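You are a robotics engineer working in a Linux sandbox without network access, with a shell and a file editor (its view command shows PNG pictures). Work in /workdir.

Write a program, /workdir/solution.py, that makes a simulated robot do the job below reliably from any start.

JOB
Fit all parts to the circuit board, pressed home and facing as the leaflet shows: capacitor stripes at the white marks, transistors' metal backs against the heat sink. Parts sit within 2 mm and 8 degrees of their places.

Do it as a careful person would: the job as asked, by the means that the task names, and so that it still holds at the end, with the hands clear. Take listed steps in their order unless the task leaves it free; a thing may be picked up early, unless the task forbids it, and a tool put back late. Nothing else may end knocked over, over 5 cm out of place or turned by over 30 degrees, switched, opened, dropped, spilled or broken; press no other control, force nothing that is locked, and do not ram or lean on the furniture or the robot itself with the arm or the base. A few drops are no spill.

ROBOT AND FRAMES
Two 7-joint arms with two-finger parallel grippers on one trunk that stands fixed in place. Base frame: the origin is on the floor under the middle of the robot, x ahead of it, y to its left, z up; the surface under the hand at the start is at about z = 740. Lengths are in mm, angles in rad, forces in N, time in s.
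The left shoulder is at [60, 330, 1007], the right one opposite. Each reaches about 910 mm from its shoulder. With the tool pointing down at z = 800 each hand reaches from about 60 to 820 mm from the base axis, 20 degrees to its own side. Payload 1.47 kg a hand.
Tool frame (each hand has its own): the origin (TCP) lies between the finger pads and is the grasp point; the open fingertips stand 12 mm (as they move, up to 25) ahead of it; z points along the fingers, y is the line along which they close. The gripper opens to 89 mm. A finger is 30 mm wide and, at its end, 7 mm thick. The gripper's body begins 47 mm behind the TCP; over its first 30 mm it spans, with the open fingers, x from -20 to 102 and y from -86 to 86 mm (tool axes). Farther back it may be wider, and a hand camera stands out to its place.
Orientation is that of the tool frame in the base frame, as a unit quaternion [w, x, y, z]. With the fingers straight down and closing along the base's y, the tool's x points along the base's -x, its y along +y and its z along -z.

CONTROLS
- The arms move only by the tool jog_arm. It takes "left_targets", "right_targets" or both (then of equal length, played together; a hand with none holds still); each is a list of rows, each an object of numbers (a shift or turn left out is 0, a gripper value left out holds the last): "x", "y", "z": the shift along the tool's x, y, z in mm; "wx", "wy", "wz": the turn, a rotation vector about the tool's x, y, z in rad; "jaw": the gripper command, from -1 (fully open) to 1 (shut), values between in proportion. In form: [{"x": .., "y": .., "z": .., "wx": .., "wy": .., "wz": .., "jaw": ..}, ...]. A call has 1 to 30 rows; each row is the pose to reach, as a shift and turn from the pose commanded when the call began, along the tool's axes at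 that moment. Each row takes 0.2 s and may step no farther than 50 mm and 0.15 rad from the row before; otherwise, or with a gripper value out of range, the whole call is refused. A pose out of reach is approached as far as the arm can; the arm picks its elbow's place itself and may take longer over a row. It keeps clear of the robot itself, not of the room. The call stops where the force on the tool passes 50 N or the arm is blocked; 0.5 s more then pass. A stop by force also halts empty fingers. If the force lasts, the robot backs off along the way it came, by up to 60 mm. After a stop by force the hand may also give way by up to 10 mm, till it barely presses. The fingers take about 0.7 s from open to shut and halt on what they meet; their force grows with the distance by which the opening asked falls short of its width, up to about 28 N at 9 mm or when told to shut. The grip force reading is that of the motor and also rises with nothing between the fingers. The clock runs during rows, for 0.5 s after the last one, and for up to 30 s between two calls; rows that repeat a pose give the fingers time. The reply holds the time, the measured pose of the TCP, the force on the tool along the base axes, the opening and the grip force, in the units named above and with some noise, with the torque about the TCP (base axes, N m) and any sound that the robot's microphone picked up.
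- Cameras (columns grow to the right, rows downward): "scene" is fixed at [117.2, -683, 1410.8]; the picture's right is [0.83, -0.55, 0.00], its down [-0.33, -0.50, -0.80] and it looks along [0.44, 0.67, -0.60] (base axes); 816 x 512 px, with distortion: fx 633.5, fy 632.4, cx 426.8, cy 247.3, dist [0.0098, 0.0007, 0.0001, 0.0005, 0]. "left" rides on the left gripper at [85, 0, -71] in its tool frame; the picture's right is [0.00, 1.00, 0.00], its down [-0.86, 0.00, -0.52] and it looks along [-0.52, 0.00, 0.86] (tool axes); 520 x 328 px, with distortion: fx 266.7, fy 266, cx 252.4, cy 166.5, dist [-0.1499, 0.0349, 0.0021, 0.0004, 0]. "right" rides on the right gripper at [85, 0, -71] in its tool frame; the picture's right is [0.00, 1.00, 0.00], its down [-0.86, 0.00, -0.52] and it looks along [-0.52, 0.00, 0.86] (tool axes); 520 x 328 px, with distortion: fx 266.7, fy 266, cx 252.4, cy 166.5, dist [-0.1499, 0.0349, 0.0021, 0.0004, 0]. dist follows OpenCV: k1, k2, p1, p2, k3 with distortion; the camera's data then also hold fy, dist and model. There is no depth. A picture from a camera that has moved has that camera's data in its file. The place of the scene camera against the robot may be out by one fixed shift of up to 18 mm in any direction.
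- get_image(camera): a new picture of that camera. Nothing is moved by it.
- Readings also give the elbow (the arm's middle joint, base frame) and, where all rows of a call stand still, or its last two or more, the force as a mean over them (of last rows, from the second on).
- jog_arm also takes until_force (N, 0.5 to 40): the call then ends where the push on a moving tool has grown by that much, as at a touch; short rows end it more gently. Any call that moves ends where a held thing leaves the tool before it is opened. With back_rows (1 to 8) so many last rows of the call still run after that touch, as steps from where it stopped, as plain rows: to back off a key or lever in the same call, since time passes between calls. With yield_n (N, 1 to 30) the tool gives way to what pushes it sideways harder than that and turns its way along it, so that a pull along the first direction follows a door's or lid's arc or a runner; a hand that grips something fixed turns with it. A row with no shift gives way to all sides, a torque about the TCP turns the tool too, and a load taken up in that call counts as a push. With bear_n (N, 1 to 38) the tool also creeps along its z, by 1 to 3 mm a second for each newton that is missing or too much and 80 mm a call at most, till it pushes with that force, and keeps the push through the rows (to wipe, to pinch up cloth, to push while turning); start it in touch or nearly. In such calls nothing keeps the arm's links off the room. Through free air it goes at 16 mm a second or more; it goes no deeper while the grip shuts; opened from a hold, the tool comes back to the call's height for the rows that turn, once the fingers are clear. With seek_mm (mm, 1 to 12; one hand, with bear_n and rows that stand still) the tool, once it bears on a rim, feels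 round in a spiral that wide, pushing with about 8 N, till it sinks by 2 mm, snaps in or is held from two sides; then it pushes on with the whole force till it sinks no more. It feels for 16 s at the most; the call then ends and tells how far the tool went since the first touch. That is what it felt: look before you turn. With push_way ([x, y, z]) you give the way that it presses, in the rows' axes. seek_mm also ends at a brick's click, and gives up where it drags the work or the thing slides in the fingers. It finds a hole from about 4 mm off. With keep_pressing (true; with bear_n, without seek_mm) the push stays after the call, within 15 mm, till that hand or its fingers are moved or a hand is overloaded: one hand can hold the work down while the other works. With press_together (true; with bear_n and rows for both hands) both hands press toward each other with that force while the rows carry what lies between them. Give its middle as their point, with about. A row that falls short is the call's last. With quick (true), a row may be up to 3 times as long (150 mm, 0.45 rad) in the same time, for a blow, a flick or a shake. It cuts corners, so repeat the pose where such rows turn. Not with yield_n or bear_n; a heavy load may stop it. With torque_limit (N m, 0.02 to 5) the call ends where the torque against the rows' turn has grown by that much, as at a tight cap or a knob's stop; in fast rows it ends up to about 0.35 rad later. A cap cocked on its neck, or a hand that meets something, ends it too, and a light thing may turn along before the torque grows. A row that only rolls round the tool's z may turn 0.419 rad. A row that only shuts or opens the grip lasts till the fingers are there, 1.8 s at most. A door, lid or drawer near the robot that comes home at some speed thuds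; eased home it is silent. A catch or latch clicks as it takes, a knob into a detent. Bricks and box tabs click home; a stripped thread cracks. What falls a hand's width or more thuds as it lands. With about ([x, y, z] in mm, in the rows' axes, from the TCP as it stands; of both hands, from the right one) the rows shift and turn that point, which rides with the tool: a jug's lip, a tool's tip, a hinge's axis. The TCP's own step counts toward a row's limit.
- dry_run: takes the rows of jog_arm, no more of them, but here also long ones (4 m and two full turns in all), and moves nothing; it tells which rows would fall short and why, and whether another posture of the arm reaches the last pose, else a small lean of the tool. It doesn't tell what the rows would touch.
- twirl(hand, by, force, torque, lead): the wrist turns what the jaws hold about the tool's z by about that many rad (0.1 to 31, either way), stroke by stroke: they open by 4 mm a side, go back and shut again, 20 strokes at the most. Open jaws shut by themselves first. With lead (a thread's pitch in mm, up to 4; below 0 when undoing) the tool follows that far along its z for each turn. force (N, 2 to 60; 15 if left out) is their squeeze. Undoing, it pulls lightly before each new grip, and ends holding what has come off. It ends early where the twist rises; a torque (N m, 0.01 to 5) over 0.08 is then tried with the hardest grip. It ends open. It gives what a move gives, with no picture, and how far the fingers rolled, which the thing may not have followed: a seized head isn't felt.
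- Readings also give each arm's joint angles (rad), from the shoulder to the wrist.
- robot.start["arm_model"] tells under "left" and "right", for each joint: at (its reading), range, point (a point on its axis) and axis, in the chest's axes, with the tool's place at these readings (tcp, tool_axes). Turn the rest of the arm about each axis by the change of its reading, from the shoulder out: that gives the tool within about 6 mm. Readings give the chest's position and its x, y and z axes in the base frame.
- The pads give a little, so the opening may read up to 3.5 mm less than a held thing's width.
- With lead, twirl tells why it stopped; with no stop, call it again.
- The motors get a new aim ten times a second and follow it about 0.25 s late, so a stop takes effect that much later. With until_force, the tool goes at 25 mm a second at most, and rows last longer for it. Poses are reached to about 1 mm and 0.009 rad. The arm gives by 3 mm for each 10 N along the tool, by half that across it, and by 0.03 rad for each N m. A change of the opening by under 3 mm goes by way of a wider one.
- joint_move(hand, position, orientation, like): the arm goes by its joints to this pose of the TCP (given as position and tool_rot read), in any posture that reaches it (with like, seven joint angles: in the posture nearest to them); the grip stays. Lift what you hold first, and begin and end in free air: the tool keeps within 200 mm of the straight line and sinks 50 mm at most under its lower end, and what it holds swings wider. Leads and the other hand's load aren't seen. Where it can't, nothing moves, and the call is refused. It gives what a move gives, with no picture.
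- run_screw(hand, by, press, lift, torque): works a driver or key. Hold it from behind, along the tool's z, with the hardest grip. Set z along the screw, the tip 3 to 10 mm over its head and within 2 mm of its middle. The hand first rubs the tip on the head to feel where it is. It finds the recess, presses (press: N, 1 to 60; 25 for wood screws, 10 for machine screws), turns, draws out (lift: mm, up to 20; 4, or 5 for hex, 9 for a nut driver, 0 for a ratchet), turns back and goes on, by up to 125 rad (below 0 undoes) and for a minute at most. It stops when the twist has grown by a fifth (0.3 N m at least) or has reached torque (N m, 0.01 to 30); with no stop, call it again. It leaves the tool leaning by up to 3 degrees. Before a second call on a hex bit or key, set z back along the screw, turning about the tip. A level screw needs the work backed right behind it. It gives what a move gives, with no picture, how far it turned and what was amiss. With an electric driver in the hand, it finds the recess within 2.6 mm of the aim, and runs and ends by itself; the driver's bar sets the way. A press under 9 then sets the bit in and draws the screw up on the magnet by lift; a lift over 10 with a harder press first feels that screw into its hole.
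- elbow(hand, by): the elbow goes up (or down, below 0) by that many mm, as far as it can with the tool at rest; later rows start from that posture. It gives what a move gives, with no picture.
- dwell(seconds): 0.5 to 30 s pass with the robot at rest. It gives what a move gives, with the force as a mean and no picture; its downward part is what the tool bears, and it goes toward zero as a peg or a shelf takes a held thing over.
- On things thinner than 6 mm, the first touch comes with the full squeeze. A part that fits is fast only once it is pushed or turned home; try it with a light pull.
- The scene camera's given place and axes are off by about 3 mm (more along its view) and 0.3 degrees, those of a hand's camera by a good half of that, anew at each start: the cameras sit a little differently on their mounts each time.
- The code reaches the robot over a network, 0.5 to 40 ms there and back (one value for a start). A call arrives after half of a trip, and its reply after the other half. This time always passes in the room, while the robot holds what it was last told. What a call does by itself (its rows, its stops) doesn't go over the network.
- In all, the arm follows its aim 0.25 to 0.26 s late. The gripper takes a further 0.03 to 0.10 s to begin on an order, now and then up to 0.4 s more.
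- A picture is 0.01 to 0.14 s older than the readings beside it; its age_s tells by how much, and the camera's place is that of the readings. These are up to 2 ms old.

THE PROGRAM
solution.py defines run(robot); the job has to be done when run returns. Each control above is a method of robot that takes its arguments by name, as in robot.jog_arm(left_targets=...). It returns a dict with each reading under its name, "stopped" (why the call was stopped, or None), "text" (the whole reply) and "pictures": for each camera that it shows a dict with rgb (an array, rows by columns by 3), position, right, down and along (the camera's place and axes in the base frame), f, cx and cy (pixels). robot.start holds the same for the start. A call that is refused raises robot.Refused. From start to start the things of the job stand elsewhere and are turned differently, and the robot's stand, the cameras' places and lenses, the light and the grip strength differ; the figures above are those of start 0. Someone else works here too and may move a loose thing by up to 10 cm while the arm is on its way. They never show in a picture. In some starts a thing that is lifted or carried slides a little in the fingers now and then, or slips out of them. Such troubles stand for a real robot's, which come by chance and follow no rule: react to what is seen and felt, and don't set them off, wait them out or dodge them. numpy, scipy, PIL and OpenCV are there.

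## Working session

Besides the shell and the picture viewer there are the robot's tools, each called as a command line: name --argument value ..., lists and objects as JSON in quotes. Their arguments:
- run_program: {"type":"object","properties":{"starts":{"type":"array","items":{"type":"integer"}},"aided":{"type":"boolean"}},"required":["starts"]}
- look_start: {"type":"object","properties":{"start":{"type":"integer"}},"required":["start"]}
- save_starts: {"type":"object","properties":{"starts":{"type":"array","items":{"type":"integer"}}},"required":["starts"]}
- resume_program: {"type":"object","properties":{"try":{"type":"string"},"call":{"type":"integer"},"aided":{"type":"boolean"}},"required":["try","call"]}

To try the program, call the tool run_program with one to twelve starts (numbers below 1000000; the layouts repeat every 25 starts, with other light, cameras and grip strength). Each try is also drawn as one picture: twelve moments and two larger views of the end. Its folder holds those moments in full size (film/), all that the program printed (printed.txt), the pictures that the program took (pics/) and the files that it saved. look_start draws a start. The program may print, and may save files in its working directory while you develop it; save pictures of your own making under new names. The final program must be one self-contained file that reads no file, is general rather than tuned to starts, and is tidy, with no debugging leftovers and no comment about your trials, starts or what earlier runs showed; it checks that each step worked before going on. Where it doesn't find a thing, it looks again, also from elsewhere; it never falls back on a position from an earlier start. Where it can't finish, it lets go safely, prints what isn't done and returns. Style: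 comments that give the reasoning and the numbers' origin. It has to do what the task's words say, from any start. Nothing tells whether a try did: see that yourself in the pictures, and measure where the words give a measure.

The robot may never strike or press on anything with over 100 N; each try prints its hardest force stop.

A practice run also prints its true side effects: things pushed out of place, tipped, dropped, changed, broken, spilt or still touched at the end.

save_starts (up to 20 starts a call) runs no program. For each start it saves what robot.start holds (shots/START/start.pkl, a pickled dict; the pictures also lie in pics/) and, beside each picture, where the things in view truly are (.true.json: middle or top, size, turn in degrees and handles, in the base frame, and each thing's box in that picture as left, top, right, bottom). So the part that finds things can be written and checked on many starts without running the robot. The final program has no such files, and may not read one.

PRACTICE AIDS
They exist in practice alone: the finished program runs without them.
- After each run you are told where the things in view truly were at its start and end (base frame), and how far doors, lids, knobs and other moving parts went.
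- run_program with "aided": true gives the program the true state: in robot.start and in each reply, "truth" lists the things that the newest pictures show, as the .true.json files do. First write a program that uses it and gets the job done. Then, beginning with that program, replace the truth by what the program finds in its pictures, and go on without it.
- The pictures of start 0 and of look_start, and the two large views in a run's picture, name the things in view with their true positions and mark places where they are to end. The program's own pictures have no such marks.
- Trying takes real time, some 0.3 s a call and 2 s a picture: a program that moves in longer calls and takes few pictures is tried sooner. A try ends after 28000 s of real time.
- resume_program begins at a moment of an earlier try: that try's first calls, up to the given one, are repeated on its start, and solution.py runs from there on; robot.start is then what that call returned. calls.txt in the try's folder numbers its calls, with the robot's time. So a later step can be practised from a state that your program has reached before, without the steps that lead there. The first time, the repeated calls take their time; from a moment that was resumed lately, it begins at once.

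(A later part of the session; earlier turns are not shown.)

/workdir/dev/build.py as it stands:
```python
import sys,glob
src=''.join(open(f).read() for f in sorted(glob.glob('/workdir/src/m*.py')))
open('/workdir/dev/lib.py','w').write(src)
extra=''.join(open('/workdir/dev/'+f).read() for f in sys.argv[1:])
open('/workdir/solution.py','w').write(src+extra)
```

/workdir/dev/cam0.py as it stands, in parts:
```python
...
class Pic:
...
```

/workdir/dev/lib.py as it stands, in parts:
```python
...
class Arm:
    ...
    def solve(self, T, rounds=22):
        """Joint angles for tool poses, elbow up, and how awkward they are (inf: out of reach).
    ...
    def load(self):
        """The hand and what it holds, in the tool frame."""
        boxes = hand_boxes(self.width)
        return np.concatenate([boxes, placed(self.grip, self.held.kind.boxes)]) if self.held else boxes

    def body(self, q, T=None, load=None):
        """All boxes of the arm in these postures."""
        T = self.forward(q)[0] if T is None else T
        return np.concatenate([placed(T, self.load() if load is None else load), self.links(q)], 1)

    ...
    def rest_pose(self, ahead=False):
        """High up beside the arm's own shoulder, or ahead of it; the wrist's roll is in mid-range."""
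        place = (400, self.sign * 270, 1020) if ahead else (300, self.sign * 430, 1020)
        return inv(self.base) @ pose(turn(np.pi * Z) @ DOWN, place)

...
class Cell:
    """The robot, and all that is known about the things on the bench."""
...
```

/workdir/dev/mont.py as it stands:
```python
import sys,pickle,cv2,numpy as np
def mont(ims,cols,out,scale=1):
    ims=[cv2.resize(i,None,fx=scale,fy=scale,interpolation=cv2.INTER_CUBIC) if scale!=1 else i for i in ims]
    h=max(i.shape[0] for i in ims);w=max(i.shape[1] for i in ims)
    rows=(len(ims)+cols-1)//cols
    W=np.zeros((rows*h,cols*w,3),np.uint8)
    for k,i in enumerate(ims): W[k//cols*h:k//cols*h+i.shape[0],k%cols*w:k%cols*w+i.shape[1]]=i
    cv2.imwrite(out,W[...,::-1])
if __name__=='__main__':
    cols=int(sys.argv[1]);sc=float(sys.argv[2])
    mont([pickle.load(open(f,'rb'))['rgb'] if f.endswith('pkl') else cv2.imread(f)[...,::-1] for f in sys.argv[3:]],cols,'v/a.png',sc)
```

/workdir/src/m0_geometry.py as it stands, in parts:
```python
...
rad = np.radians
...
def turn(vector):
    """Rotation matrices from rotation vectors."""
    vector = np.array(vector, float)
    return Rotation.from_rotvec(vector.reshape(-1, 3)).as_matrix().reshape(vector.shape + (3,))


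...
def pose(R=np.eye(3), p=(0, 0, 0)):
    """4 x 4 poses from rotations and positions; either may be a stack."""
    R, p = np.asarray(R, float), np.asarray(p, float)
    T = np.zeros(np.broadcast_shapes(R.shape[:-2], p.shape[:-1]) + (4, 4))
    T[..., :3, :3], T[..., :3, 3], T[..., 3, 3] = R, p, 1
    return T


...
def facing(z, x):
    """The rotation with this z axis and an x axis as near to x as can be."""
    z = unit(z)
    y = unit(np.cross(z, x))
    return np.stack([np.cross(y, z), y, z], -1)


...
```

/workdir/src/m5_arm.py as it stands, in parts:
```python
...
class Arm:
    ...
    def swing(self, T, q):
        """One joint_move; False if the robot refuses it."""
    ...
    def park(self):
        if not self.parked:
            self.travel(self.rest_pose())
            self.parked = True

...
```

run_program --starts '[0,1,2,3,4,7,8,9,11,18,22,24]' --aided true

```text
start 0: the program ran to its end; ended at 172 s after 127 calls; force stops 0; side effects: none; picture: runs/009_start0/film.png
truly, at the start (base frame, mm): power transistor middle [540.0, 286.0, 771.0], turned -90.0 degrees; power transistor middle [540.0, 238.0, 771.0], turned -90.0 degrees; power transistor middle [540.0, 190.0, 771.0], turned 90.0 degrees; power transistor middle [540.0, 142.0, 771.0], turned -90.0 degrees; heat sink middle [682.0, 232.0, 761.0], turned 74.0 degrees; capacitor middle [701.0, -229.0, 753.0], turned 135.0 degrees; capacitor middle [605.0, -289.0, 776.0], turned 0.0 degrees; capacitor middle [714.0, -327.0, 759.0], turned 110.0 degrees; choke coil middle [402.0, -311.0, 759.0], turned 99.0 degrees; relay middle [429.0, -176.0, 768.0], turned -145.0 degrees; screw terminal middle [441.0, 12.0, 758.0], turned -134.0 degrees; screw terminal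 middle [363.0, 113.0, 758.0], turned 5.0 degrees; logic card middle [474.0, 146.0, 772.0], turned -90.0 degrees; orange blade fuse middle [409.0, -41.0, 755.0], turned -73.0 degrees; yellow blade fuse middle [663.0, -302.0, 755.0], turned 125.0 degrees; circuit board fixture middle [545.0, -39.0, 766.0], turned -90.0 degrees
truly, at the end (base frame, mm): power transistor middle [540.0, 238.0, 771.0], turned -90.0 degrees; power transistor middle [540.0, 190.0, 771.0], turned 90.0 degrees; heat sink middle [682.0, 232.0, 761.0], turned 74.0 degrees; capacitor middle [701.0, -229.0, 753.0], turned 135.0 degrees; capacitor middle [605.0, -289.0, 776.0], turned 0.0 degrees; capacitor middle [714.0, -327.0, 759.0], turned 110.0 degrees; choke coil middle [402.0, -311.0, 759.0], turned 99.0 degrees; relay middle [429.0, -176.0, 768.0], turned -145.0 degrees; screw terminal middle [441.0, 12.0, 758.0], turned -134.0 degrees; screw terminal middle [363.0, 113.0, 758.0], turned 5.0 degrees; logic card middle [474.0, 146.0, 772.0], turned -90.0 degrees; orange blade fuse middle [409.0, -41.0, 755.0], turned -73.0 degrees; yellow blade fuse middle [663.0, -302.0, 755.0], turned 125.0 degrees; controller leaflet middle [823.0, -114.0, 873.0], turned -90.0 degrees; circuit board fixture middle [545.0, -39.0, 766.0], turned -90.0 degrees; controller job board middle [510.0, -39.0, 751.0], turned -90.0 degrees
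leaflet [178. -76. -29.] -0.0 3.14 t 61.1 base [544.3 -38.5 768.3] [545.3 -40.3 770.8]
15 things; sim 171.6 real 366 cpu 11

start 1: the program crashed; ended at 1 s after 1 calls; force stops 0; side effects: none; picture: runs/009_start1/film.png
truly, at the start (base frame, mm): power transistor middle [640.0, 236.0, 771.0], turned -90.0 degrees; power transistor middle [640.0, 188.0, 771.0], turned -90.0 degrees; power transistor middle [640.0, 140.0, 771.0], turned 90.0 degrees; power transistor middle [640.0, 92.0, 771.0], turned -90.0 degrees; heat sink middle [813.0, 139.0, 750.0], turned -90.0 degrees; capacitor middle [705.0, -279.0, 776.0], turned -90.0 degrees; capacitor middle [705.0, -339.0, 776.0], turned 0.0 degrees; capacitor middle [748.0, -496.0, 752.0], turned 179.0 degrees; choke coil middle [522.0, -338.0, 766.0], turned 108.0 degrees; relay middle [765.0, -348.0, 768.0], turned -18.0 degrees; screw terminal middle [546.0, 32.0, 758.0], turned -111.0 degrees; screw terminal middle [471.0, 202.0, 758.0], turned -17.0 degrees; logic card middle [574.0, 96.0, 772.0], turned -90.0 degrees; orange blade fuse middle [756.0, -238.0, 755.0], turned 87.0 degrees; yellow blade fuse middle [501.0, -31.0, 755.0], turned -47.0 degrees
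truly, at the end (base frame, mm): power transistor middle [640.0, 236.0, 771.0], turned -90.0 degrees; power transistor middle [640.0, 188.0, 771.0], turned -90.0 degrees; power transistor middle [640.0, 140.0, 771.0], turned 90.0 degrees; power transistor middle [640.0, 92.0, 771.0], turned -90.0 degrees; heat sink middle [813.0, 139.0, 750.0], turned -90.0 degrees; capacitor middle [705.0, -279.0, 776.0], turned -90.0 degrees; capacitor middle [705.0, -339.0, 776.0], turned 0.0 degrees; capacitor middle [748.0, -496.0, 752.0], turned 179.0 degrees; choke coil middle [522.0, -338.0, 766.0], turned 108.0 degrees; relay middle [765.0, -348.0, 768.0], turned -18.0 degrees; screw terminal middle [546.0, 32.0, 758.0], turned -111.0 degrees; screw terminal middle [471.0, 202.0, 758.0], turned -17.0 degrees; logic card middle [574.0, 96.0, 772.0], turned -90.0 degrees; orange blade fuse middle [756.0, -238.0, 755.0], turned 87.0 degrees; yellow blade fuse middle [501.0, -31.0, 755.0], turned -47.0 degrees
Traceback (most recent call last):
  File "solution.py", line 733, in run
    first=cell.find_board(); out={'cal':[],'sur':[],'close':[]}; sur=[]
  File "solution.py", line 676, in find_board
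    arm.other.park()
    ~~~~~~~~~~~~~~^^
  File "solution.py", line 601, in park
    self.travel(self.rest_pose())
    ~~~~~~~~~~~^^^^^^^^^^^^^^^^^^
  File "solution.py", line 572, in travel
    if not self.swing(stops[leg[1]], q[leg[1]]):
           ~~~~~~~~~~^^^^^^^^^^^^^^^^^^^^^^^^^^
  File "solution.py", line 591, in swing
    raise Setback(f"the arm was stopped on its way: {reply['stopped']}")
<run_path>.Setback: the arm was stopped on its way: stopped (left hand): the arm was blocked (forearm on something outside); the commanded pose is now the measured one

start 2: the program ran to its end; ended at 170 s after 125 calls; force stops 0; side effects: none; picture: runs/009_start2/film.png
truly, at the start (base frame, mm): power transistor middle [590.0, 386.0, 771.0], turned -90.0 degrees; power transistor middle [590.0, 338.0, 771.0], turned -90.0 degrees; power transistor middle [590.0, 290.0, 771.0], turned 90.0 degrees; power transistor middle [590.0, 242.0, 771.0], turned -90.0 degrees; heat sink middle [749.0, 348.0, 751.0], turned 92.0 degrees; capacitor middle [775.0, -46.0, 752.0], turned -88.0 degrees; capacitor middle [743.0, -209.0, 757.0], turned -35.0 degrees; capacitor middle [745.0, -238.0, 759.0], turned -6.0 degrees; choke coil middle [467.0, -111.0, 764.0], turned -98.0 degrees; relay middle [452.0, 1.0, 768.0], turned 81.0 degrees; screw terminal middle [704.0, 452.0, 747.0], turned -132.0 degrees; screw terminal middle [463.0, 146.0, 758.0], turned 31.0 degrees; logic card middle [524.0, 246.0, 772.0], turned -90.0 degrees; orange blade fuse middle [707.0, -137.0, 755.0], turned 101.0 degrees; yellow blade fuse middle [619.0, -322.0, 744.0], turned -31.0 degrees; circuit board fixture middle [595.0, 61.0, 766.0], turned -90.0 degrees
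truly, at the end (base frame, mm): power transistor middle [590.0, 386.0, 771.0], turned -90.0 degrees; power transistor middle [590.0, 338.0, 771.0], turned -90.0 degrees; power transistor middle [590.0, 290.0, 771.0], turned 90.0 degrees; power transistor middle [590.0, 242.0, 771.0], turned -90.0 degrees; heat sink middle [749.0, 348.0, 751.0], turned 92.0 degrees; capacitor middle [775.0, -46.0, 752.0], turned -88.0 degrees; capacitor middle [743.0, -209.0, 757.0], turned -35.0 degrees; capacitor middle [745.0, -238.0, 759.0], turned -6.0 degrees; choke coil middle [467.0, -111.0, 764.0], turned -98.0 degrees; relay middle [452.0, 1.0, 768.0], turned 81.0 degrees; screw terminal middle [704.0, 452.0, 747.0], turned -132.0 degrees; screw terminal middle [463.0, 146.0, 758.0], turned 31.0 degrees; logic card middle [524.0, 246.0, 772.0], turned -90.0 degrees; orange blade fuse middle [707.0, -137.0, 755.0], turned 101.0 degrees; yellow blade fuse middle [619.0, -322.0, 744.0], turned -31.0 degrees; circuit board fixture middle [595.0, 61.0, 766.0], turned -90.0 degrees
leaflet [222.  78. -29.] -2.9 2.66 t 61.1 base [595.6  61.3 768.3] [593.9  61.2 770.1]
15 things; sim 170.3 real 366 cpu 12

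start 3: the program ran to its end; ended at 169 s after 125 calls; force stops 0; side effects: none; picture: runs/009_start3/film.png
truly, at the start (base frame, mm): power transistor middle [590.0, 286.0, 771.0], turned -90.0 degrees; power transistor middle [590.0, 238.0, 771.0], turned -90.0 degrees; power transistor middle [590.0, 190.0, 771.0], turned 90.0 degrees; power transistor middle [590.0, 142.0, 771.0], turned -90.0 degrees; heat sink middle [729.0, 232.0, 761.0], turned -99.0 degrees; capacitor middle [776.0, -221.0, 753.0], turned 79.0 degrees; capacitor middle [742.0, -322.0, 757.0], turned 109.0 degrees; capacitor middle [673.0, -435.0, 753.0], turned -65.0 degrees; choke coil middle [430.0, -68.0, 759.0], turned 135.0 degrees; relay middle [453.0, -339.0, 768.0], turned 48.0 degrees; screw terminal middle [547.0, 335.0, 747.0], turned -169.0 degrees; screw terminal middle [655.0, 101.0, 758.0], turned -7.0 degrees; logic card middle [524.0, 146.0, 772.0], turned -90.0 degrees; orange blade fuse middle [530.0, -424.0, 744.0], turned 57.0 degrees; yellow blade fuse middle [745.0, -415.0, 744.0], turned 36.0 degrees; controller job board middle [560.0, -39.0, 751.0], turned -90.0 degrees
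truly, at the end (base frame, mm): power transistor middle [590.0, 190.0, 771.0], turned 90.0 degrees; power transistor middle [590.0, 142.0, 771.0], turned -90.0 degrees; heat sink middle [729.0, 232.0, 761.0], turned -99.0 degrees; capacitor middle [776.0, -221.0, 753.0], turned 79.0 degrees; capacitor middle [742.0, -322.0, 757.0], turned 109.0 degrees; capacitor middle [673.0, -435.0, 753.0], turned -65.0 degrees; choke coil middle [430.0, -68.0, 759.0], turned 135.0 degrees; relay middle [453.0, -339.0, 768.0], turned 48.0 degrees; screw terminal middle [655.0, 101.0, 758.0], turned -7.0 degrees; logic card middle [524.0, 146.0, 772.0], turned -90.0 degrees; orange blade fuse middle [530.0, -424.0, 744.0], turned 57.0 degrees; yellow blade fuse middle [745.0, -415.0, 744.0], turned 36.0 degrees; circuit board fixture middle [595.0, -39.0, 766.0], turned -90.0 degrees; controller job board middle [560.0, -39.0, 751.0], turned -90.0 degrees
leaflet [217.  53. -29.] 3.4 2.89 t 58.5 base [594.2 -38.4 768. ] [595.7 -39.8 770.4]
15 things; sim 169.2 real 367 cpu 12

start 4: the program ran to its end; ended at 174 s after 126 calls; force stops 0; side effects: none; picture: runs/009_start4/film.png
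truly, at the start (base frame, mm): power transistor middle [540.0, 336.0, 771.0], turned -90.0 degrees; power transistor middle [540.0, 288.0, 771.0], turned -90.0 degrees; power transistor middle [540.0, 240.0, 771.0], turned 90.0 degrees; power transistor middle [540.0, 192.0, 771.0], turned -90.0 degrees; heat sink middle [681.0, 313.0, 761.0], turned 108.0 degrees; capacitor middle [724.0, -177.0, 752.0], turned 69.0 degrees; capacitor middle [755.0, -232.0, 753.0], turned 6.0 degrees; capacitor middle [614.0, -381.0, 758.0], turned 126.0 degrees; choke coil middle [492.0, -390.0, 748.0], turned -53.0 degrees; relay middle [362.0, -113.0, 768.0], turned -95.0 degrees; screw terminal middle [664.0, 177.0, 758.0], turned 176.0 degrees; screw terminal middle [405.0, -18.0, 758.0], turned 97.0 degrees; logic card middle [474.0, 196.0, 772.0], turned -90.0 degrees; orange blade fuse middle [691.0, -51.0, 749.0], turned -89.0 degrees; yellow blade fuse middle [403.0, -199.0, 755.0], turned -18.0 degrees; circuit board fixture middle [545.0, 11.0, 766.0], turned -90.0 degrees
truly, at the end (base frame, mm): power transistor middle [540.0, 336.0, 771.0], turned -90.0 degrees; power transistor middle [540.0, 288.0, 771.0], turned -90.0 degrees; power transistor middle [540.0, 240.0, 771.0], turned 90.0 degrees; power transistor middle [540.0, 192.0, 771.0], turned -90.0 degrees; heat sink middle [681.0, 313.0, 761.0], turned 108.0 degrees; capacitor middle [724.0, -177.0, 752.0], turned 69.0 degrees; capacitor middle [755.0, -232.0, 753.0], turned 6.0 degrees; capacitor middle [614.0, -381.0, 758.0], turned 126.0 degrees; choke coil middle [492.0, -390.0, 748.0], turned -53.0 degrees; relay middle [362.0, -113.0, 768.0], turned -95.0 degrees; screw terminal middle [664.0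, 177.0, 758.0], turned 176.0 degrees; orange blade fuse middle [691.0, -51.0, 749.0], turned -89.0 degrees; yellow blade fuse middle [403.0, -199.0, 755.0], turned -18.0 degrees; circuit board fixture middle [545.0, 11.0, 766.0], turned -90.0 degrees; controller job board middle [510.0, 11.0, 751.0], turned -90.0 degrees
leaflet [215. -15. -29.] 5.2 3.09 t 56.3 base [545.5  10.8 768.2] [544.5  12.5 770. ]
15 things; sim 173.8 real 392 cpu 12

start 7: the program ran to its end; ended at 177 s after 124 calls; force stops 0; side effects: none; picture: runs/009_start7/film.png
truly, at the start (base frame, mm): power transistor middle [540.0, 386.0, 771.0], turned -90.0 degrees; power transistor middle [540.0, 338.0, 771.0], turned -90.0 degrees; power transistor middle [540.0, 290.0, 771.0], turned 90.0 degrees; power transistor middle [540.0, 242.0, 771.0], turned -90.0 degrees; heat sink middle [694.0, 314.0, 758.0], turned -101.0 degrees; capacitor middle [629.0, -78.0, 763.0], turned -97.0 degrees; capacitor middle [735.0, -99.0, 753.0], turned -174.0 degrees; capacitor middle [692.0, -213.0, 758.0], turned -103.0 degrees; choke coil middle [399.0, -179.0, 759.0], turned 36.0 degrees; relay middle [568.0, -337.0, 754.0], turned -15.0 degrees; screw terminal middle [387.0, 300.0, 758.0], turned -17.0 degrees; screw terminal middle [397.0, 114.0, 758.0], turned 103.0 degrees; logic card middle [474.0, 246.0, 772.0], turned -90.0 degrees; orange blade fuse middle [418.0, 60.0, 755.0], turned -80.0 degrees; yellow blade fuse middle [675.0, 133.0, 755.0], turned -98.0 degrees; circuit board fixture middle [545.0, 61.0, 766.0], turned -90.0 degrees
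truly, at the end (base frame, mm): capacitor middle [629.0, -78.0, 763.0], turned -97.0 degrees; capacitor middle [735.0, -99.0, 753.0], turned -174.0 degrees; capacitor middle [692.0, -213.0, 758.0], turned -103.0 degrees; choke coil middle [399.0, -179.0, 759.0], turned 36.0 degrees; relay middle [568.0, -337.0, 754.0], turned -15.0 degrees; screw terminal middle [397.0, 114.0, 758.0], turned 103.0 degrees; orange blade fuse middle [418.0, 60.0, 755.0], turned -80.0 degrees; circuit board fixture middle [545.0, 61.0, 766.0], turned -90.0 degrees; controller job board middle [510.0, 61.0, 751.0], turned -90.0 degrees; controller leaflet middle [850.0, -1.0, 873.0], turned -92.0 degrees
leaflet [208. -55. -29.] -2.3 2.82 t 61.7 base [545.1  61.6 769.1] [543.8  60.5 770.5]
15 things; sim 177.2 real 396 cpu 12

start 8: the program ran to its end; ended at 167 s after 124 calls; force stops 0; side effects: none; picture: runs/009_start8/film.png
truly, at the start (base frame, mm): power transistor middle [440.0, 286.0, 771.0], turned -90.0 degrees; power transistor middle [440.0, 238.0, 771.0], turned -90.0 degrees; power transistor middle [440.0, 190.0, 771.0], turned 90.0 degrees; power transistor middle [440.0, 142.0, 771.0], turned -90.0 degrees; heat sink middle [528.0, 270.0, 778.0], turned 138.0 degrees; capacitor middle [621.0, -193.0, 753.0], turned 86.0 degrees; capacitor middle [597.0, -322.0, 753.0], turned -174.0 degrees; capacitor middle [629.0, -365.0, 753.0], turned -145.0 degrees; choke coil middle [300.0, -100.0, 759.0], turned 45.0 degrees; relay middle [260.0, -192.0, 768.0], turned 22.0 degrees; screw terminal middle [297.0, 143.0, 758.0], turned 136.0 degrees; screw terminal middle [557.0, 142.0, 758.0], turned 71.0 degrees; logic card middle [374.0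, 146.0, 772.0], turned -90.0 degrees; orange blade fuse middle [552.0, -202.0, 760.0], turned 103.0 degrees; yellow blade fuse middle [337.0, 10.0, 755.0], turned -123.0 degrees; circuit board fixture middle [445.0, -39.0, 766.0], turned -90.0 degrees
truly, at the end (base frame, mm): power transistor middle [440.0, 286.0, 771.0], turned -90.0 degrees; power transistor middle [440.0, 238.0, 771.0], turned -90.0 degrees; power transistor middle [440.0, 190.0, 771.0], turned 90.0 degrees; power transistor middle [440.0, 142.0, 771.0], turned -90.0 degrees; heat sink middle [528.0, 270.0, 778.0], turned 138.0 degrees; capacitor middle [621.0, -193.0, 753.0], turned 86.0 degrees; capacitor middle [597.0, -322.0, 753.0], turned -174.0 degrees; capacitor middle [629.0, -365.0, 753.0], turned -145.0 degrees; choke coil middle [300.0, -100.0, 759.0], turned 45.0 degrees; relay middle [260.0, -192.0, 768.0], turned 22.0 degrees; screw terminal middle [297.0, 143.0, 758.0], turned 136.0 degrees; screw terminal middle [557.0, 142.0, 758.0], turned 71.0 degrees; logic card middle [374.0, 146.0, 772.0], turned -90.0 degrees; orange blade fuse middle [552.0, -202.0, 760.0], turned 103.0 degrees; yellow blade fuse middle [337.0, 10.0, 755.0], turned -123.0 degrees; circuit board fixture middle [445.0, -39.0, 766.0], turned -90.0 degrees
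leaflet [199. 102. -29.] -0.5 2.7 t 60.8 base [444.6 -39.5 768.9] [445.9 -38.6 769.9]
15 things; sim 166.8 real 346 cpu 12

start 9: the program ran to its end; ended at 161 s after 123 calls; force stops 0; side effects: none; picture: runs/009_start9/film.png
truly, at the start (base frame, mm): power transistor middle [490.0, 336.0, 771.0], turned -90.0 degrees; power transistor middle [490.0, 288.0, 771.0], turned -90.0 degrees; power transistor middle [490.0, 240.0, 771.0], turned 90.0 degrees; power transistor middle [490.0, 192.0, 771.0], turned -90.0 degrees; heat sink middle [560.0, 261.0, 778.0], turned -90.0 degrees; capacitor middle [655.0, -196.0, 753.0], turned -166.0 degrees; capacitor middle [618.0, -266.0, 764.0], turned -175.0 degrees; capacitor middle [516.0, -374.0, 753.0], turned -130.0 degrees; choke coil middle [396.0, -57.0, 759.0], turned -150.0 degrees; relay middle [348.0, -274.0, 768.0], turned -79.0 degrees; screw terminal middle [345.0, 347.0, 763.0], turned -90.0 degrees; screw terminal middle [393.0, 70.0, 758.0], turned -161.0 degrees; logic card middle [424.0, 196.0, 772.0], turned -90.0 degrees; orange blade fuse middle [471.0, -374.0, 744.0], turned 137.0 degrees; yellow blade fuse middle [325.0, 21.0, 755.0], turned -139.0 degrees; circuit board fixture middle [495.0, 11.0, 766.0], turned -90.0 degrees
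truly, at the end (base frame, mm): capacitor middle [516.0, -374.0, 753.0], turned -130.0 degrees; choke coil middle [396.0, -57.0, 759.0], turned -150.0 degrees; relay middle [348.0, -274.0, 768.0], turned -79.0 degrees; screw terminal middle [345.0, 347.0, 763.0], turned -90.0 degrees; screw terminal middle [393.0, 70.0, 758.0], turned -161.0 degrees; orange blade fuse middle [471.0, -374.0, 744.0], turned 137.0 degrees; yellow blade fuse middle [325.0, 21.0, 755.0], turned -139.0 degrees; circuit board fixture middle [495.0, 11.0, 766.0], turned -90.0 degrees; controller job board middle [460.0, 11.0, 751.0], turned -90.0 degrees
leaflet [216.  94. -29.] 1.8 2.98 t 59.8 base [495.2  10.3 769.3] [495.7  12.1 769.9]
15 things; sim 161.1 real 374 cpu 12

start 11: the program ran to its end; ended at 165 s after 123 calls; force stops 0; side effects: none; picture: runs/009_start11/film.png
truly, at the start (base frame, mm): power transistor middle [490.0, 336.0, 771.0], turned -90.0 degrees; power transistor middle [490.0, 288.0, 771.0], turned -90.0 degrees; power transistor middle [490.0, 240.0, 771.0], turned 90.0 degrees; power transistor middle [490.0, 192.0, 771.0], turned -90.0 degrees; heat sink middle [642.0, 222.0, 758.0], turned 80.0 degrees; capacitor middle [550.0, -203.0, 776.0], turned -78.0 degrees; capacitor middle [638.0, -290.0, 760.0], turned -21.0 degrees; capacitor middle [656.0, -336.0, 759.0], turned 65.0 degrees; choke coil middle [361.0, -274.0, 759.0], turned 144.0 degrees; relay middle [676.0, -287.0, 754.0], turned -136.0 degrees; screw terminal middle [336.0, 64.0, 758.0], turned -111.0 degrees; screw terminal middle [356.0, 342.0, 758.0], turned 83.0 degrees; logic card middle [424.0, 196.0, 772.0], turned -90.0 degrees; orange blade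 fuse middle [612.0, -167.0, 755.0], turned -100.0 degrees; yellow blade fuse middle [357.0, -115.0, 755.0], turned 145.0 degrees; circuit board fixture middle [495.0, 11.0, 766.0], turned -90.0 degrees
truly, at the end (base frame, mm): power transistor middle [490.0, 336.0, 771.0], turned -90.0 degrees; power transistor middle [490.0, 288.0, 771.0], turned -90.0 degrees; power transistor middle [490.0, 240.0, 771.0], turned 90.0 degrees; power transistor middle [490.0, 192.0, 771.0], turned -90.0 degrees; heat sink middle [642.0, 222.0, 758.0], turned 80.0 degrees; capacitor middle [550.0, -203.0, 776.0], turned -78.0 degrees; capacitor middle [638.0, -290.0, 760.0], turned -21.0 degrees; capacitor middle [656.0, -336.0, 759.0], turned 65.0 degrees; choke coil middle [361.0, -274.0, 759.0], turned 144.0 degrees; relay middle [676.0, -287.0, 754.0], turned -136.0 degrees; screw terminal middle [336.0, 64.0, 758.0], turned -111.0 degrees; screw terminal middle [356.0, 342.0, 758.0], turned 83.0 degrees; logic card middle [424.0, 196.0, 772.0], turned -90.0 degrees; orange blade fuse middle [612.0, -167.0, 755.0], turned -100.0 degrees; yellow blade fuse middle [357.0, -115.0, 755.0], turned 145.0 degrees; circuit board fixture middle [495.0, 11.0, 766.0], turned -90.0 degrees
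leaflet [205.  86. -29.] -5.2 3.2 t 57.0 base [495.4  11.9 768. ] [493.5  10.4 770.2]
15 things; sim 164.8 real 344 cpu 12

start 18: the program ran to its end; ended at 168 s after 125 calls; force stops 0; side effects: none; picture: runs/009_start18/film.png
truly, at the start (base frame, mm): power transistor middle [440.0, 286.0, 771.0], turned -90.0 degrees; power transistor middle [440.0, 238.0, 771.0], turned -90.0 degrees; power transistor middle [440.0, 190.0, 771.0], turned 90.0 degrees; power transistor middle [440.0, 142.0, 771.0], turned -90.0 degrees; heat sink middle [604.0, 173.0, 763.0], turned 90.0 degrees; capacitor middle [572.0, -177.0, 764.0], turned -157.0 degrees; capacitor middle [596.0, -293.0, 752.0], turned -104.0 degrees; capacitor middle [570.0, -426.0, 759.0], turned 19.0 degrees; choke coil middle [302.0, -284.0, 759.0], turned -41.0 degrees; relay middle [607.0, -146.0, 757.0], turned 27.0 degrees; screw terminal middle [249.0, 171.0, 758.0], turned 55.0 degrees; screw terminal middle [416.0, 357.0, 747.0], turned -29.0 degrees; logic card middle [374.0, 146.0, 772.0], turned -90.0 degrees; orange blade fuse middle [589.0, -232.0, 751.0], turned 7.0 degrees; yellow blade fuse middle [271.0, -41.0, 755.0], turned -52.0 degrees; circuit board fixture middle [445.0, -39.0, 766.0], turned -90.0 degrees
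truly, at the end (base frame, mm): power transistor middle [440.0, 286.0, 771.0], turned -90.0 degrees; power transistor middle [440.0, 238.0, 771.0], turned -90.0 degrees; power transistor middle [440.0, 190.0, 771.0], turned 90.0 degrees; power transistor middle [440.0, 142.0, 771.0], turned -90.0 degrees; heat sink middle [604.0, 173.0, 763.0], turned 90.0 degrees; capacitor middle [572.0, -177.0, 764.0], turned -157.0 degrees; capacitor middle [596.0, -293.0, 752.0], turned -104.0 degrees; capacitor middle [570.0, -426.0, 759.0], turned 19.0 degrees; relay middle [607.0, -146.0, 757.0], turned 27.0 degrees; screw terminal middle [249.0, 171.0, 758.0], turned 55.0 degrees; screw terminal middle [416.0, 357.0, 747.0], turned -29.0 degrees; logic card middle [374.0, 146.0, 772.0], turned -90.0 degrees; circuit board fixture middle [445.0, -39.0, 766.0], turned -90.0 degrees; controller job board middle [410.0, -39.0, 751.0], turned -90.0 degrees; controller leaflet middle [765.0, -27.0, 873.0], turned -91.0 degrees
leaflet [225.  14. -29.] -1.0 2.91 t 56.0 base [445.6 -39.9 767.9] [445.6 -37.4 770.7]
15 things; sim 167.5 real 360 cpu 12

start 22: the program ran to its end; ended at 178 s after 128 calls; force stops 0; side effects: none; picture: runs/009_start22/film.png
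truly, at the start (base frame, mm): power transistor middle [690.0, 386.0, 771.0], turned -90.0 degrees; power transistor middle [690.0, 338.0, 771.0], turned -90.0 degrees; power transistor middle [690.0, 290.0, 771.0], turned 90.0 degrees; power transistor middle [690.0, 242.0, 771.0], turned -90.0 degrees; heat sink middle [760.0, 311.0, 778.0], turned -90.0 degrees; capacitor middle [755.0, -129.0, 776.0], turned -90.0 degrees; capacitor middle [755.0, -189.0, 776.0], turned 0.0 degrees; capacitor middle [773.0, -318.0, 753.0], turned 11.0 degrees; choke coil middle [594.0, -331.0, 748.0], turned 167.0 degrees; relay middle [803.0, -121.0, 769.0], turned 105.0 degrees; screw terminal middle [524.0, 287.0, 758.0], turned -136.0 degrees; screw terminal middle [533.0, 349.0, 758.0], turned -134.0 degrees; logic card middle [624.0, 246.0, 772.0], turned -90.0 degrees; orange blade fuse middle [824.0, -306.0, 752.0], turned -22.0 degrees; yellow blade fuse middle [567.0, 134.0, 755.0], turned -102.0 degrees; controller job board middle [660.0, 61.0, 751.0], turned -90.0 degrees
truly, at the end (base frame, mm): power transistor middle [690.0, 386.0, 771.0], turned -90.0 degrees; power transistor middle [690.0, 338.0, 771.0], turned -90.0 degrees; power transistor middle [690.0, 290.0, 771.0], turned 90.0 degrees; power transistor middle [690.0, 242.0, 771.0], turned -90.0 degrees; heat sink middle [760.0, 311.0, 778.0], turned -90.0 degrees; capacitor middle [755.0, -129.0, 776.0], turned -90.0 degrees; capacitor middle [755.0, -189.0, 776.0], turned 0.0 degrees; capacitor middle [773.0, -318.0, 753.0], turned 11.0 degrees; choke coil middle [594.0, -331.0, 748.0], turned 167.0 degrees; relay middle [803.0, -121.0, 769.0], turned 105.0 degrees; screw terminal middle [524.0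, 287.0, 758.0], turned -136.0 degrees; screw terminal middle [533.0, 349.0, 758.0], turned -134.0 degrees; logic card middle [624.0, 246.0, 772.0], turned -90.0 degrees; orange blade fuse middle [824.0, -306.0, 752.0], turned -22.0 degrees; yellow blade fuse middle [567.0, 134.0, 755.0], turned -102.0 degrees; controller job board middle [660.0, 61.0, 751.0], turned -90.0 degrees
leaflet [194. 116. -29.] -4.6 3.14 t 62.9 base [694.3  61.4 767.9] [694.8  59.1 770.9]
15 things; sim 177.9 real 354 cpu 12

start 24: the program ran to its end; ended at 160 s after 129 calls; force stops 0; side effects: none; picture: runs/009_start24/film.png
truly, at the start (base frame, mm): power transistor middle [440.0, 386.0, 771.0], turned -90.0 degrees; power transistor middle [440.0, 338.0, 771.0], turned -90.0 degrees; power transistor middle [440.0, 290.0, 771.0], turned 90.0 degrees; power transistor middle [440.0, 242.0, 771.0], turned -90.0 degrees; heat sink middle [510.0, 311.0, 778.0], turned -90.0 degrees; capacitor middle [504.0, -105.0, 777.0], turned 90.0 degrees; capacitor middle [603.0, -237.0, 752.0], turned 153.0 degrees; capacitor middle [625.0, -261.0, 752.0], turned -83.0 degrees; choke coil middle [632.0, -1.0, 756.0], turned 27.0 degrees; relay middle [283.0, -358.0, 754.0], turned -69.0 degrees; screw terminal middle [313.0, 318.0, 761.0], turned -74.0 degrees; screw terminal middle [296.0, 277.0, 758.0], turned 23.0 degrees; logic card middle [374.0, 246.0, 772.0], turned -90.0 degrees; orange blade fuse middle [588.0, -167.0, 751.0], turned 11.0 degrees; yellow blade fuse middle [307.0, 111.0, 755.0], turned 41.0 degrees; circuit board fixture middle [445.0, 61.0, 766.0], turned -90.0 degrees
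truly, at the end (base frame, mm): power transistor middle [440.0, 386.0, 771.0], turned -90.0 degrees; power transistor middle [440.0, 338.0, 771.0], turned -90.0 degrees; power transistor middle [440.0, 290.0, 771.0], turned 90.0 degrees; power transistor middle [440.0, 242.0, 771.0], turned -90.0 degrees; heat sink middle [510.0, 311.0, 778.0], turned -90.0 degrees; capacitor middle [504.0, -105.0, 777.0], turned 90.0 degrees; capacitor middle [603.0, -237.0, 752.0], turned 153.0 degrees; capacitor middle [625.0, -261.0, 752.0], turned -83.0 degrees; choke coil middle [632.0, -1.0, 756.0], turned 27.0 degrees; relay middle [283.0, -358.0, 754.0], turned -69.0 degrees; screw terminal middle [313.0, 318.0, 761.0], turned -74.0 degrees; screw terminal middle [296.0, 277.0, 758.0], turned 23.0 degrees; logic card middle [374.0, 246.0, 772.0], turned -90.0 degrees; orange blade fuse middle [588.0, -167.0, 751.0], turned 11.0 degrees; yellow blade fuse middle [307.0, 111.0, 755.0], turned 41.0 degrees
leaflet [197. -53. -29.] 3.1 3.02 t 56.1 base [445.6  60.9 769.1] [444.8  62.  769.9]
15 things; sim 159.6 real 345 cpu 12
```

```bash
cd /workdir; cat runs/009_start1/calls.txt | cut -c1-400; ls runs/009_start1/film | head -20; python3 - <<'E'
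import sys,pickle,time; sys.path.insert(0,'/workdir/dev')
from lib import *
np.set_printoptions(suppress=True,precision=2,linewidth=170)
class R: pass
for s in range(25):
    R.start=pickle.load(open(f'/workdir/shots/{s}/start.pkl','rb')); c=Cell(R)
    print(s,np.round(R.start['pictures']['scene']['position']),np.round(R.start['left_position']),np.round(R.start['right_position']), c.left.joints if s==1 else '')
from mont import mont
import glob
fs=sorted(glob.glob('runs/009_start1/film/*'))
mont([cv2.resize(cv2.imread(f)[...,::-1],(640,400)) for f in (fs[0],fs[-1])]+[cv2.resize(cv2.imread('shots/1/pics/000_scene.png')[...,::-1],(640,400))],3,'v/a.png')
E
```

```text
1 1.4 s joint_move
00_0s.png
01_0s.png
02_0s.png
03_0s.png
04_0s.png
05_0s.png
06_1s.png
07_1s.png
08_1s.png
09_1s.png
10_1s.png
11_1s.png
0 [ 117. -683. 1411.] [ 409.  216. 1067.] [ 438. -148. 1066.] 
1 [ 282. -779. 1629.] [ 427.  178. 1059.] [ 328. -628. 1069.] [ 0.68 -0.29 -0.25  2.06 -0.07  1.36 -2.68]
2 [ 347.  -95. 1807.] [458. 274. 993.] [ 460.  -47. 1032.] 
3 [ 388. -807. 1452.] [ 441.  141. 1058.] [ 434. -161. 1022.] 
4 [ 365. -803. 1351.] [ 394.  243. 1076.] [ 435. -159. 1032.] 
5 [ 124. -746. 1348.] [ 430.  241. 1070.] [ 371. -125. 1083.] 
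6 [ 224. -250. 1843.] [ 425.  183. 1069.] [ 430. -170. 1027.] 
7 [ 132. -617. 1398.] [ 447.  214. 1088.] [ 375. -114. 1075.] 
8 [  72. -801. 1409.] [ 422.  192. 1038.] [ 441. -139. 1006.] 
9 [ 225. -727. 1393.] [ 354.  168. 1093.] [ 438. -150. 1068.] 
10 [ 206.   43. 1815.] [ 413.  208. 1083.] [ 453. -228. 1030.] 
11 [ 237. -197. 1742.] [ 395.  242. 1103.] [ 450. -109. 1015.] 
12 [ 357. -762. 1391.] [ 404.  225. 1092.] [ 437. -153. 1034.] 
13 [ 373. -164. 1781.] [ 425.  184. 1006.] [ 369. -130. 1090.] 
14 [ 111. -872. 1359.] [ 437.  154. 1025.] [ 404. -225. 1042.] 
15 [  -37. -1005.  2179.] [ 436.  156. 1000.] [ 489. -250. 1009.] 
16 [ 190. -688. 1373.] [ 439.  236. 1002.] [ 456.  -82. 1045.] 
17 [ 233. -216. 1836.] [ 470.  254. 1012.] [ 354. -602. 1038.] 
18 [ -39. -601. 1934.] [ 469.  255. 1005.] [ 369. -132. 1091.] 
19 [ 171. -612. 1521.] [ 350.  175. 1103.] [ 376. -110. 1076.] 
20 [ 156. -647. 1491.] [ 427.  178. 1059.] [ 433. -163. 1023.] 
21 [   44. -1011.  1401.] [ 403.  228. 1045.] [ 440. -144. 1054.] 
22 [ 348. -745. 1203.] [ 419.  314. 1060.] [ 444. -131.  998.] 
23 [ 388. -819. 1420.] [ 437.  152. 1051.] [ 415. -205. 1045.] 
24 [ 234. -243. 1772.] [ 380.  263. 1071.] [ 384.  -74. 1063.] 
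```

View /workdir/v/a.png

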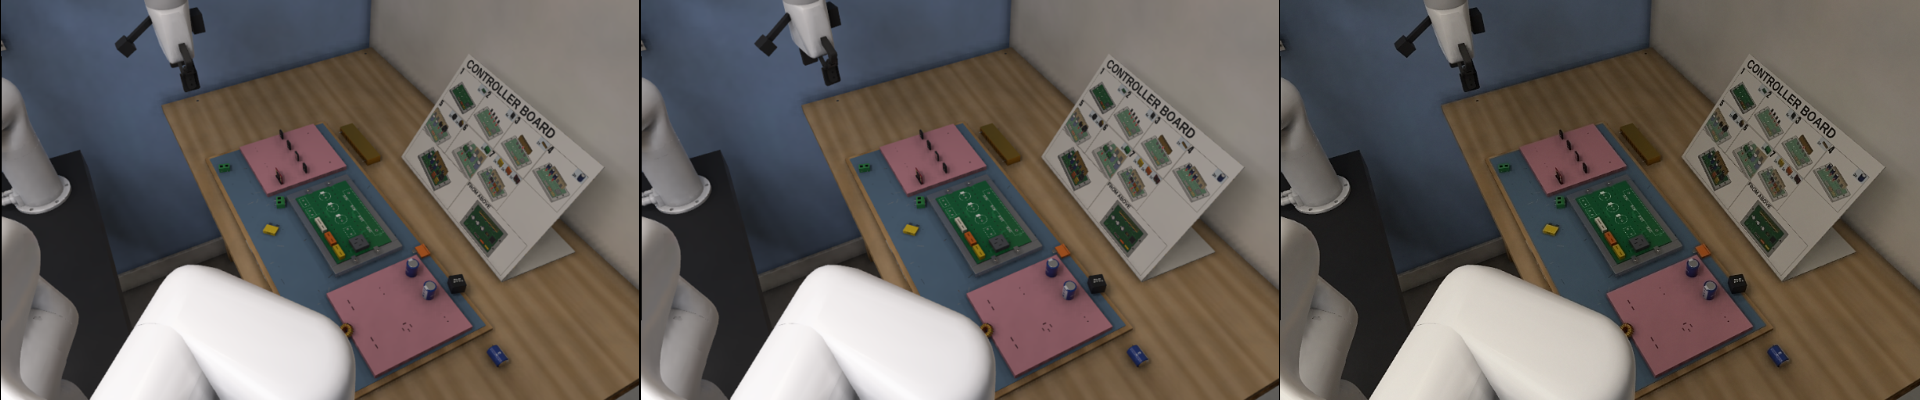

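```bash
cd /workdir; python3 - <<'E'
import sys; sys.path.insert(0,'dev')
from cam0 import *
import lib
np.set_printoptions(suppress=True,precision=1,linewidth=150)
def ray(p,u):
    d=p.d; K=np.array([[d['f'],0,d['cx']],[0,d['fy'],d['cy']],[0,0,1]]); x=cv2.undistortPoints(np.array([[u]],float),K,np.array(d['dist'],float))[0,0]; return p.R@np.r_[x,1]
def hit(p,u,z):
    r=ray(p,np.array(u)); return p.p+r*(z-p.p[2])/r[2]
st=pickle.load(open('shots/5/start.pkl','rb')); S=Pic(st['pictures']['scene'])
print(hit(S,(310/1.3,503/1.3),0),hit(S,(375/1.3,484/1.3),0))
st=pickle.load(open('shots/1/start.pkl','rb')); S=Pic(st['pictures']['scene']); k=816/640
print(hit(S,(130*k,293*k),0),hit(S,(225*k,258*k),0),hit(S,(165*k,105*k),740),hit(S,(370*k,50*k),740))
class R: start=st
c=lib.Cell(R); a=c.left; q1=a.solve(a.rest_pose()[None])[0][0]
for s in (0,.1,.2,.5,1):
    q=a.joints+s*(q1-a.joints); B=a.body(q[None])[0]; print(s,(B[:,1,3]+(abs(B[:,1,:3])*B[:,3,:3]).sum(1)).round(0)[-6:], B[-3:,:3,3].round().tolist())
ims=[]
for s in (1,14,5,24):
    st=pickle.load(open(f'shots/{s}/start.pkl','rb')); ims.append(st['pictures']['left']['rgb'])
mont(ims,2,'v/a.png',1.3)
E
```

```text
[225.1 597.5   0. ] [370.2 584.6   0. ]
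[113.3 541.3   0. ] [474.7 537.8   0. ] [412.  540.7 740. ] [1081.   539.2  740. ]
0 [186. 224. 476. 431. 423. 295.] [[51.0, 360.0, 571.0], [210.0, 285.0, 573.0], [359.0, 212.0, 536.0]]
0.1 [212. 273. 474. 429. 428. 324.] [[35.0, 366.0, 569.0], [200.0, 303.0, 571.0], [354.0, 242.0, 535.0]]
0.2 [236. 313. 468. 427. 429. 351.] [[19.0, 368.0, 567.0], [187.0, 319.0, 569.0], [346.0, 270.0, 534.0]]
0.5 [303. 384. 423. 427. 408. 411.] [[-32.0, 353.0, 555.0], [143.0, 347.0, 559.0], [310.0, 339.0, 526.0]]
1 [438. 476. 416. 352. 464. 483.] [[-86.0, 269.0, 523.0], [76.0, 337.0, 529.0], [230.0, 401.0, 498.0]]
```

View /workdir/v/a.png

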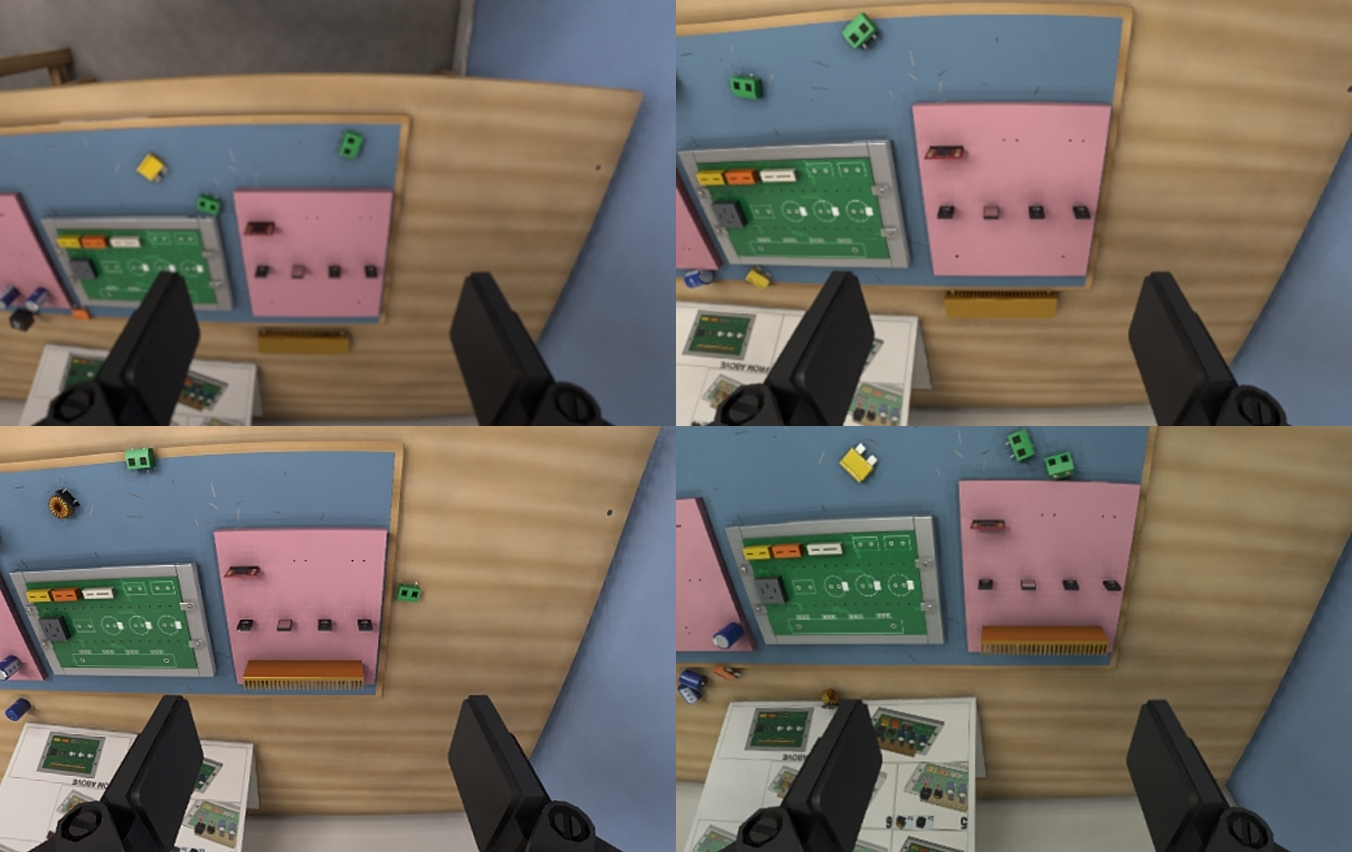

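```bash
cd /workdir; cat > dev/x_room.py <<'E'

import pickle
def run(robot):
    np.set_printoptions(suppress=True,precision=2,linewidth=170)
    cell=Cell(robot); a=cell.left; r=cell.right
    q0=a.joints; q1=a.solve(a.rest_pose()[None])[0][0]
    def look(arm,p,d,name):
        Rc=facing(d,Z); # tool x up-ish
        R=Rc@turn(rad(31.1)*Y); T=pose(R,np.array(p)-[0,0,768.6])
        q,c=arm.solve(T[None]); 
        try: ok=arm.swing(T,q[0])
        except Setback as e: print(e); ok=False
        if ok: pickle.dump(dict(robot.get_image(camera=arm.side)['pictures'][arm.side]),open(name+'.pkl','wb'))
        else: print('no',name,c)
    look(r,(420,-250,1150),(-0.2,1,0.1),'r0')
    look(r,(620,-150,1150),(-0.3,1,0.2),'r1')
    look(r,(520,-300,1150),(1,0.3,0.1),'r2')
    look(r,(420,-500,1150),(0.4,-1,-0.1),'r3')
    look(r,(520,-200,1150),(-0.3,1,0.2),'r4')
    try: a.park()
    except Setback as e: print(e)
    print(q0,q1,a.joints,(a.joints-q0)/(q1-q0),cell.readings['left_elbow'],cell.readings['left_position'])
    pickle.dump(dict(robot.get_image(camera='right')['pictures']['right']),open('r5.pkl','wb'))
E
python3 dev/build.py x_room.py
```

```text
(no output)
```

run_program --starts '[1]' --aided true

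```text
start 1: the program ran to its end; ended at 3 s after 7 calls; force stops 0; side effects: none; picture: runs/010_start1/film.png
truly, at the start (base frame, mm): power transistor middle [640.0, 236.0, 771.0], turned -90.0 degrees; power transistor middle [640.0, 188.0, 771.0], turned -90.0 degrees; power transistor middle [640.0, 140.0, 771.0], turned 90.0 degrees; power transistor middle [640.0, 92.0, 771.0], turned -90.0 degrees; heat sink middle [813.0, 139.0, 750.0], turned -90.0 degrees; capacitor middle [705.0, -279.0, 776.0], turned -90.0 degrees; capacitor middle [705.0, -339.0, 776.0], turned 0.0 degrees; capacitor middle [748.0, -496.0, 752.0], turned 179.0 degrees; choke coil middle [522.0, -338.0, 766.0], turned 108.0 degrees; relay middle [765.0, -348.0, 768.0], turned -18.0 degrees; screw terminal middle [546.0, 32.0, 758.0], turned -111.0 degrees; screw terminal middle [471.0, 202.0, 758.0], turned -17.0 degrees; logic card middle [574.0, 96.0, 772.0], turned -90.0 degrees; orange blade fuse middle [756.0, -238.0, 755.0], turned 87.0 degrees; yellow blade fuse middle [501.0, -31.0, 755.0], turned -47.0 degrees
truly, at the end (base frame, mm): power transistor middle [640.0, 236.0, 771.0], turned -90.0 degrees; power transistor middle [640.0, 188.0, 771.0], turned -90.0 degrees; power transistor middle [640.0, 140.0, 771.0], turned 90.0 degrees; power transistor middle [640.0, 92.0, 771.0], turned -90.0 degrees; heat sink middle [813.0, 139.0, 750.0], turned -90.0 degrees; capacitor middle [705.0, -279.0, 776.0], turned -90.0 degrees; capacitor middle [705.0, -339.0, 776.0], turned 0.0 degrees; capacitor middle [748.0, -496.0, 752.0], turned 179.0 degrees; choke coil middle [522.0, -338.0, 766.0], turned 108.0 degrees; relay middle [765.0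, -348.0, 768.0], turned -18.0 degrees; screw terminal middle [546.0, 32.0, 758.0], turned -111.0 degrees; screw terminal middle [471.0, 202.0, 758.0], turned -17.0 degrees; logic card middle [574.0, 96.0, 772.0], turned -90.0 degrees; orange blade fuse middle [756.0, -238.0, 755.0], turned 87.0 degrees; yellow blade fuse middle [501.0, -31.0, 755.0], turned -47.0 degrees
no r0 [1.53]
no r1 [0.22]
no r2 [inf]
no r3 [0.31]
no r4 [0.16]
the arm was stopped on its way: stopped (left hand): the arm was blocked (forearm on something outside); the commanded pose is now the measured one
[ 0.68 -0.29 -0.25  2.06 -0.07  1.36 -2.68] [-0.39 -0.77  0.    2.53  0.    1.39 -0.39] [ 0.61 -0.28 -0.23  2.09 -0.06  1.35 -2.43] [ 0.07 -0.02  0.08  0.05  0.19 -0.42  0.11] [39.1, 356.6, 1303.5] [430.3, 195.4, 1046.2]
```

```bash
cd /workdir; python3 dev/mont.py 3 1.2 runs/010_start1/r?.pkl
```

```text
(no output)
```

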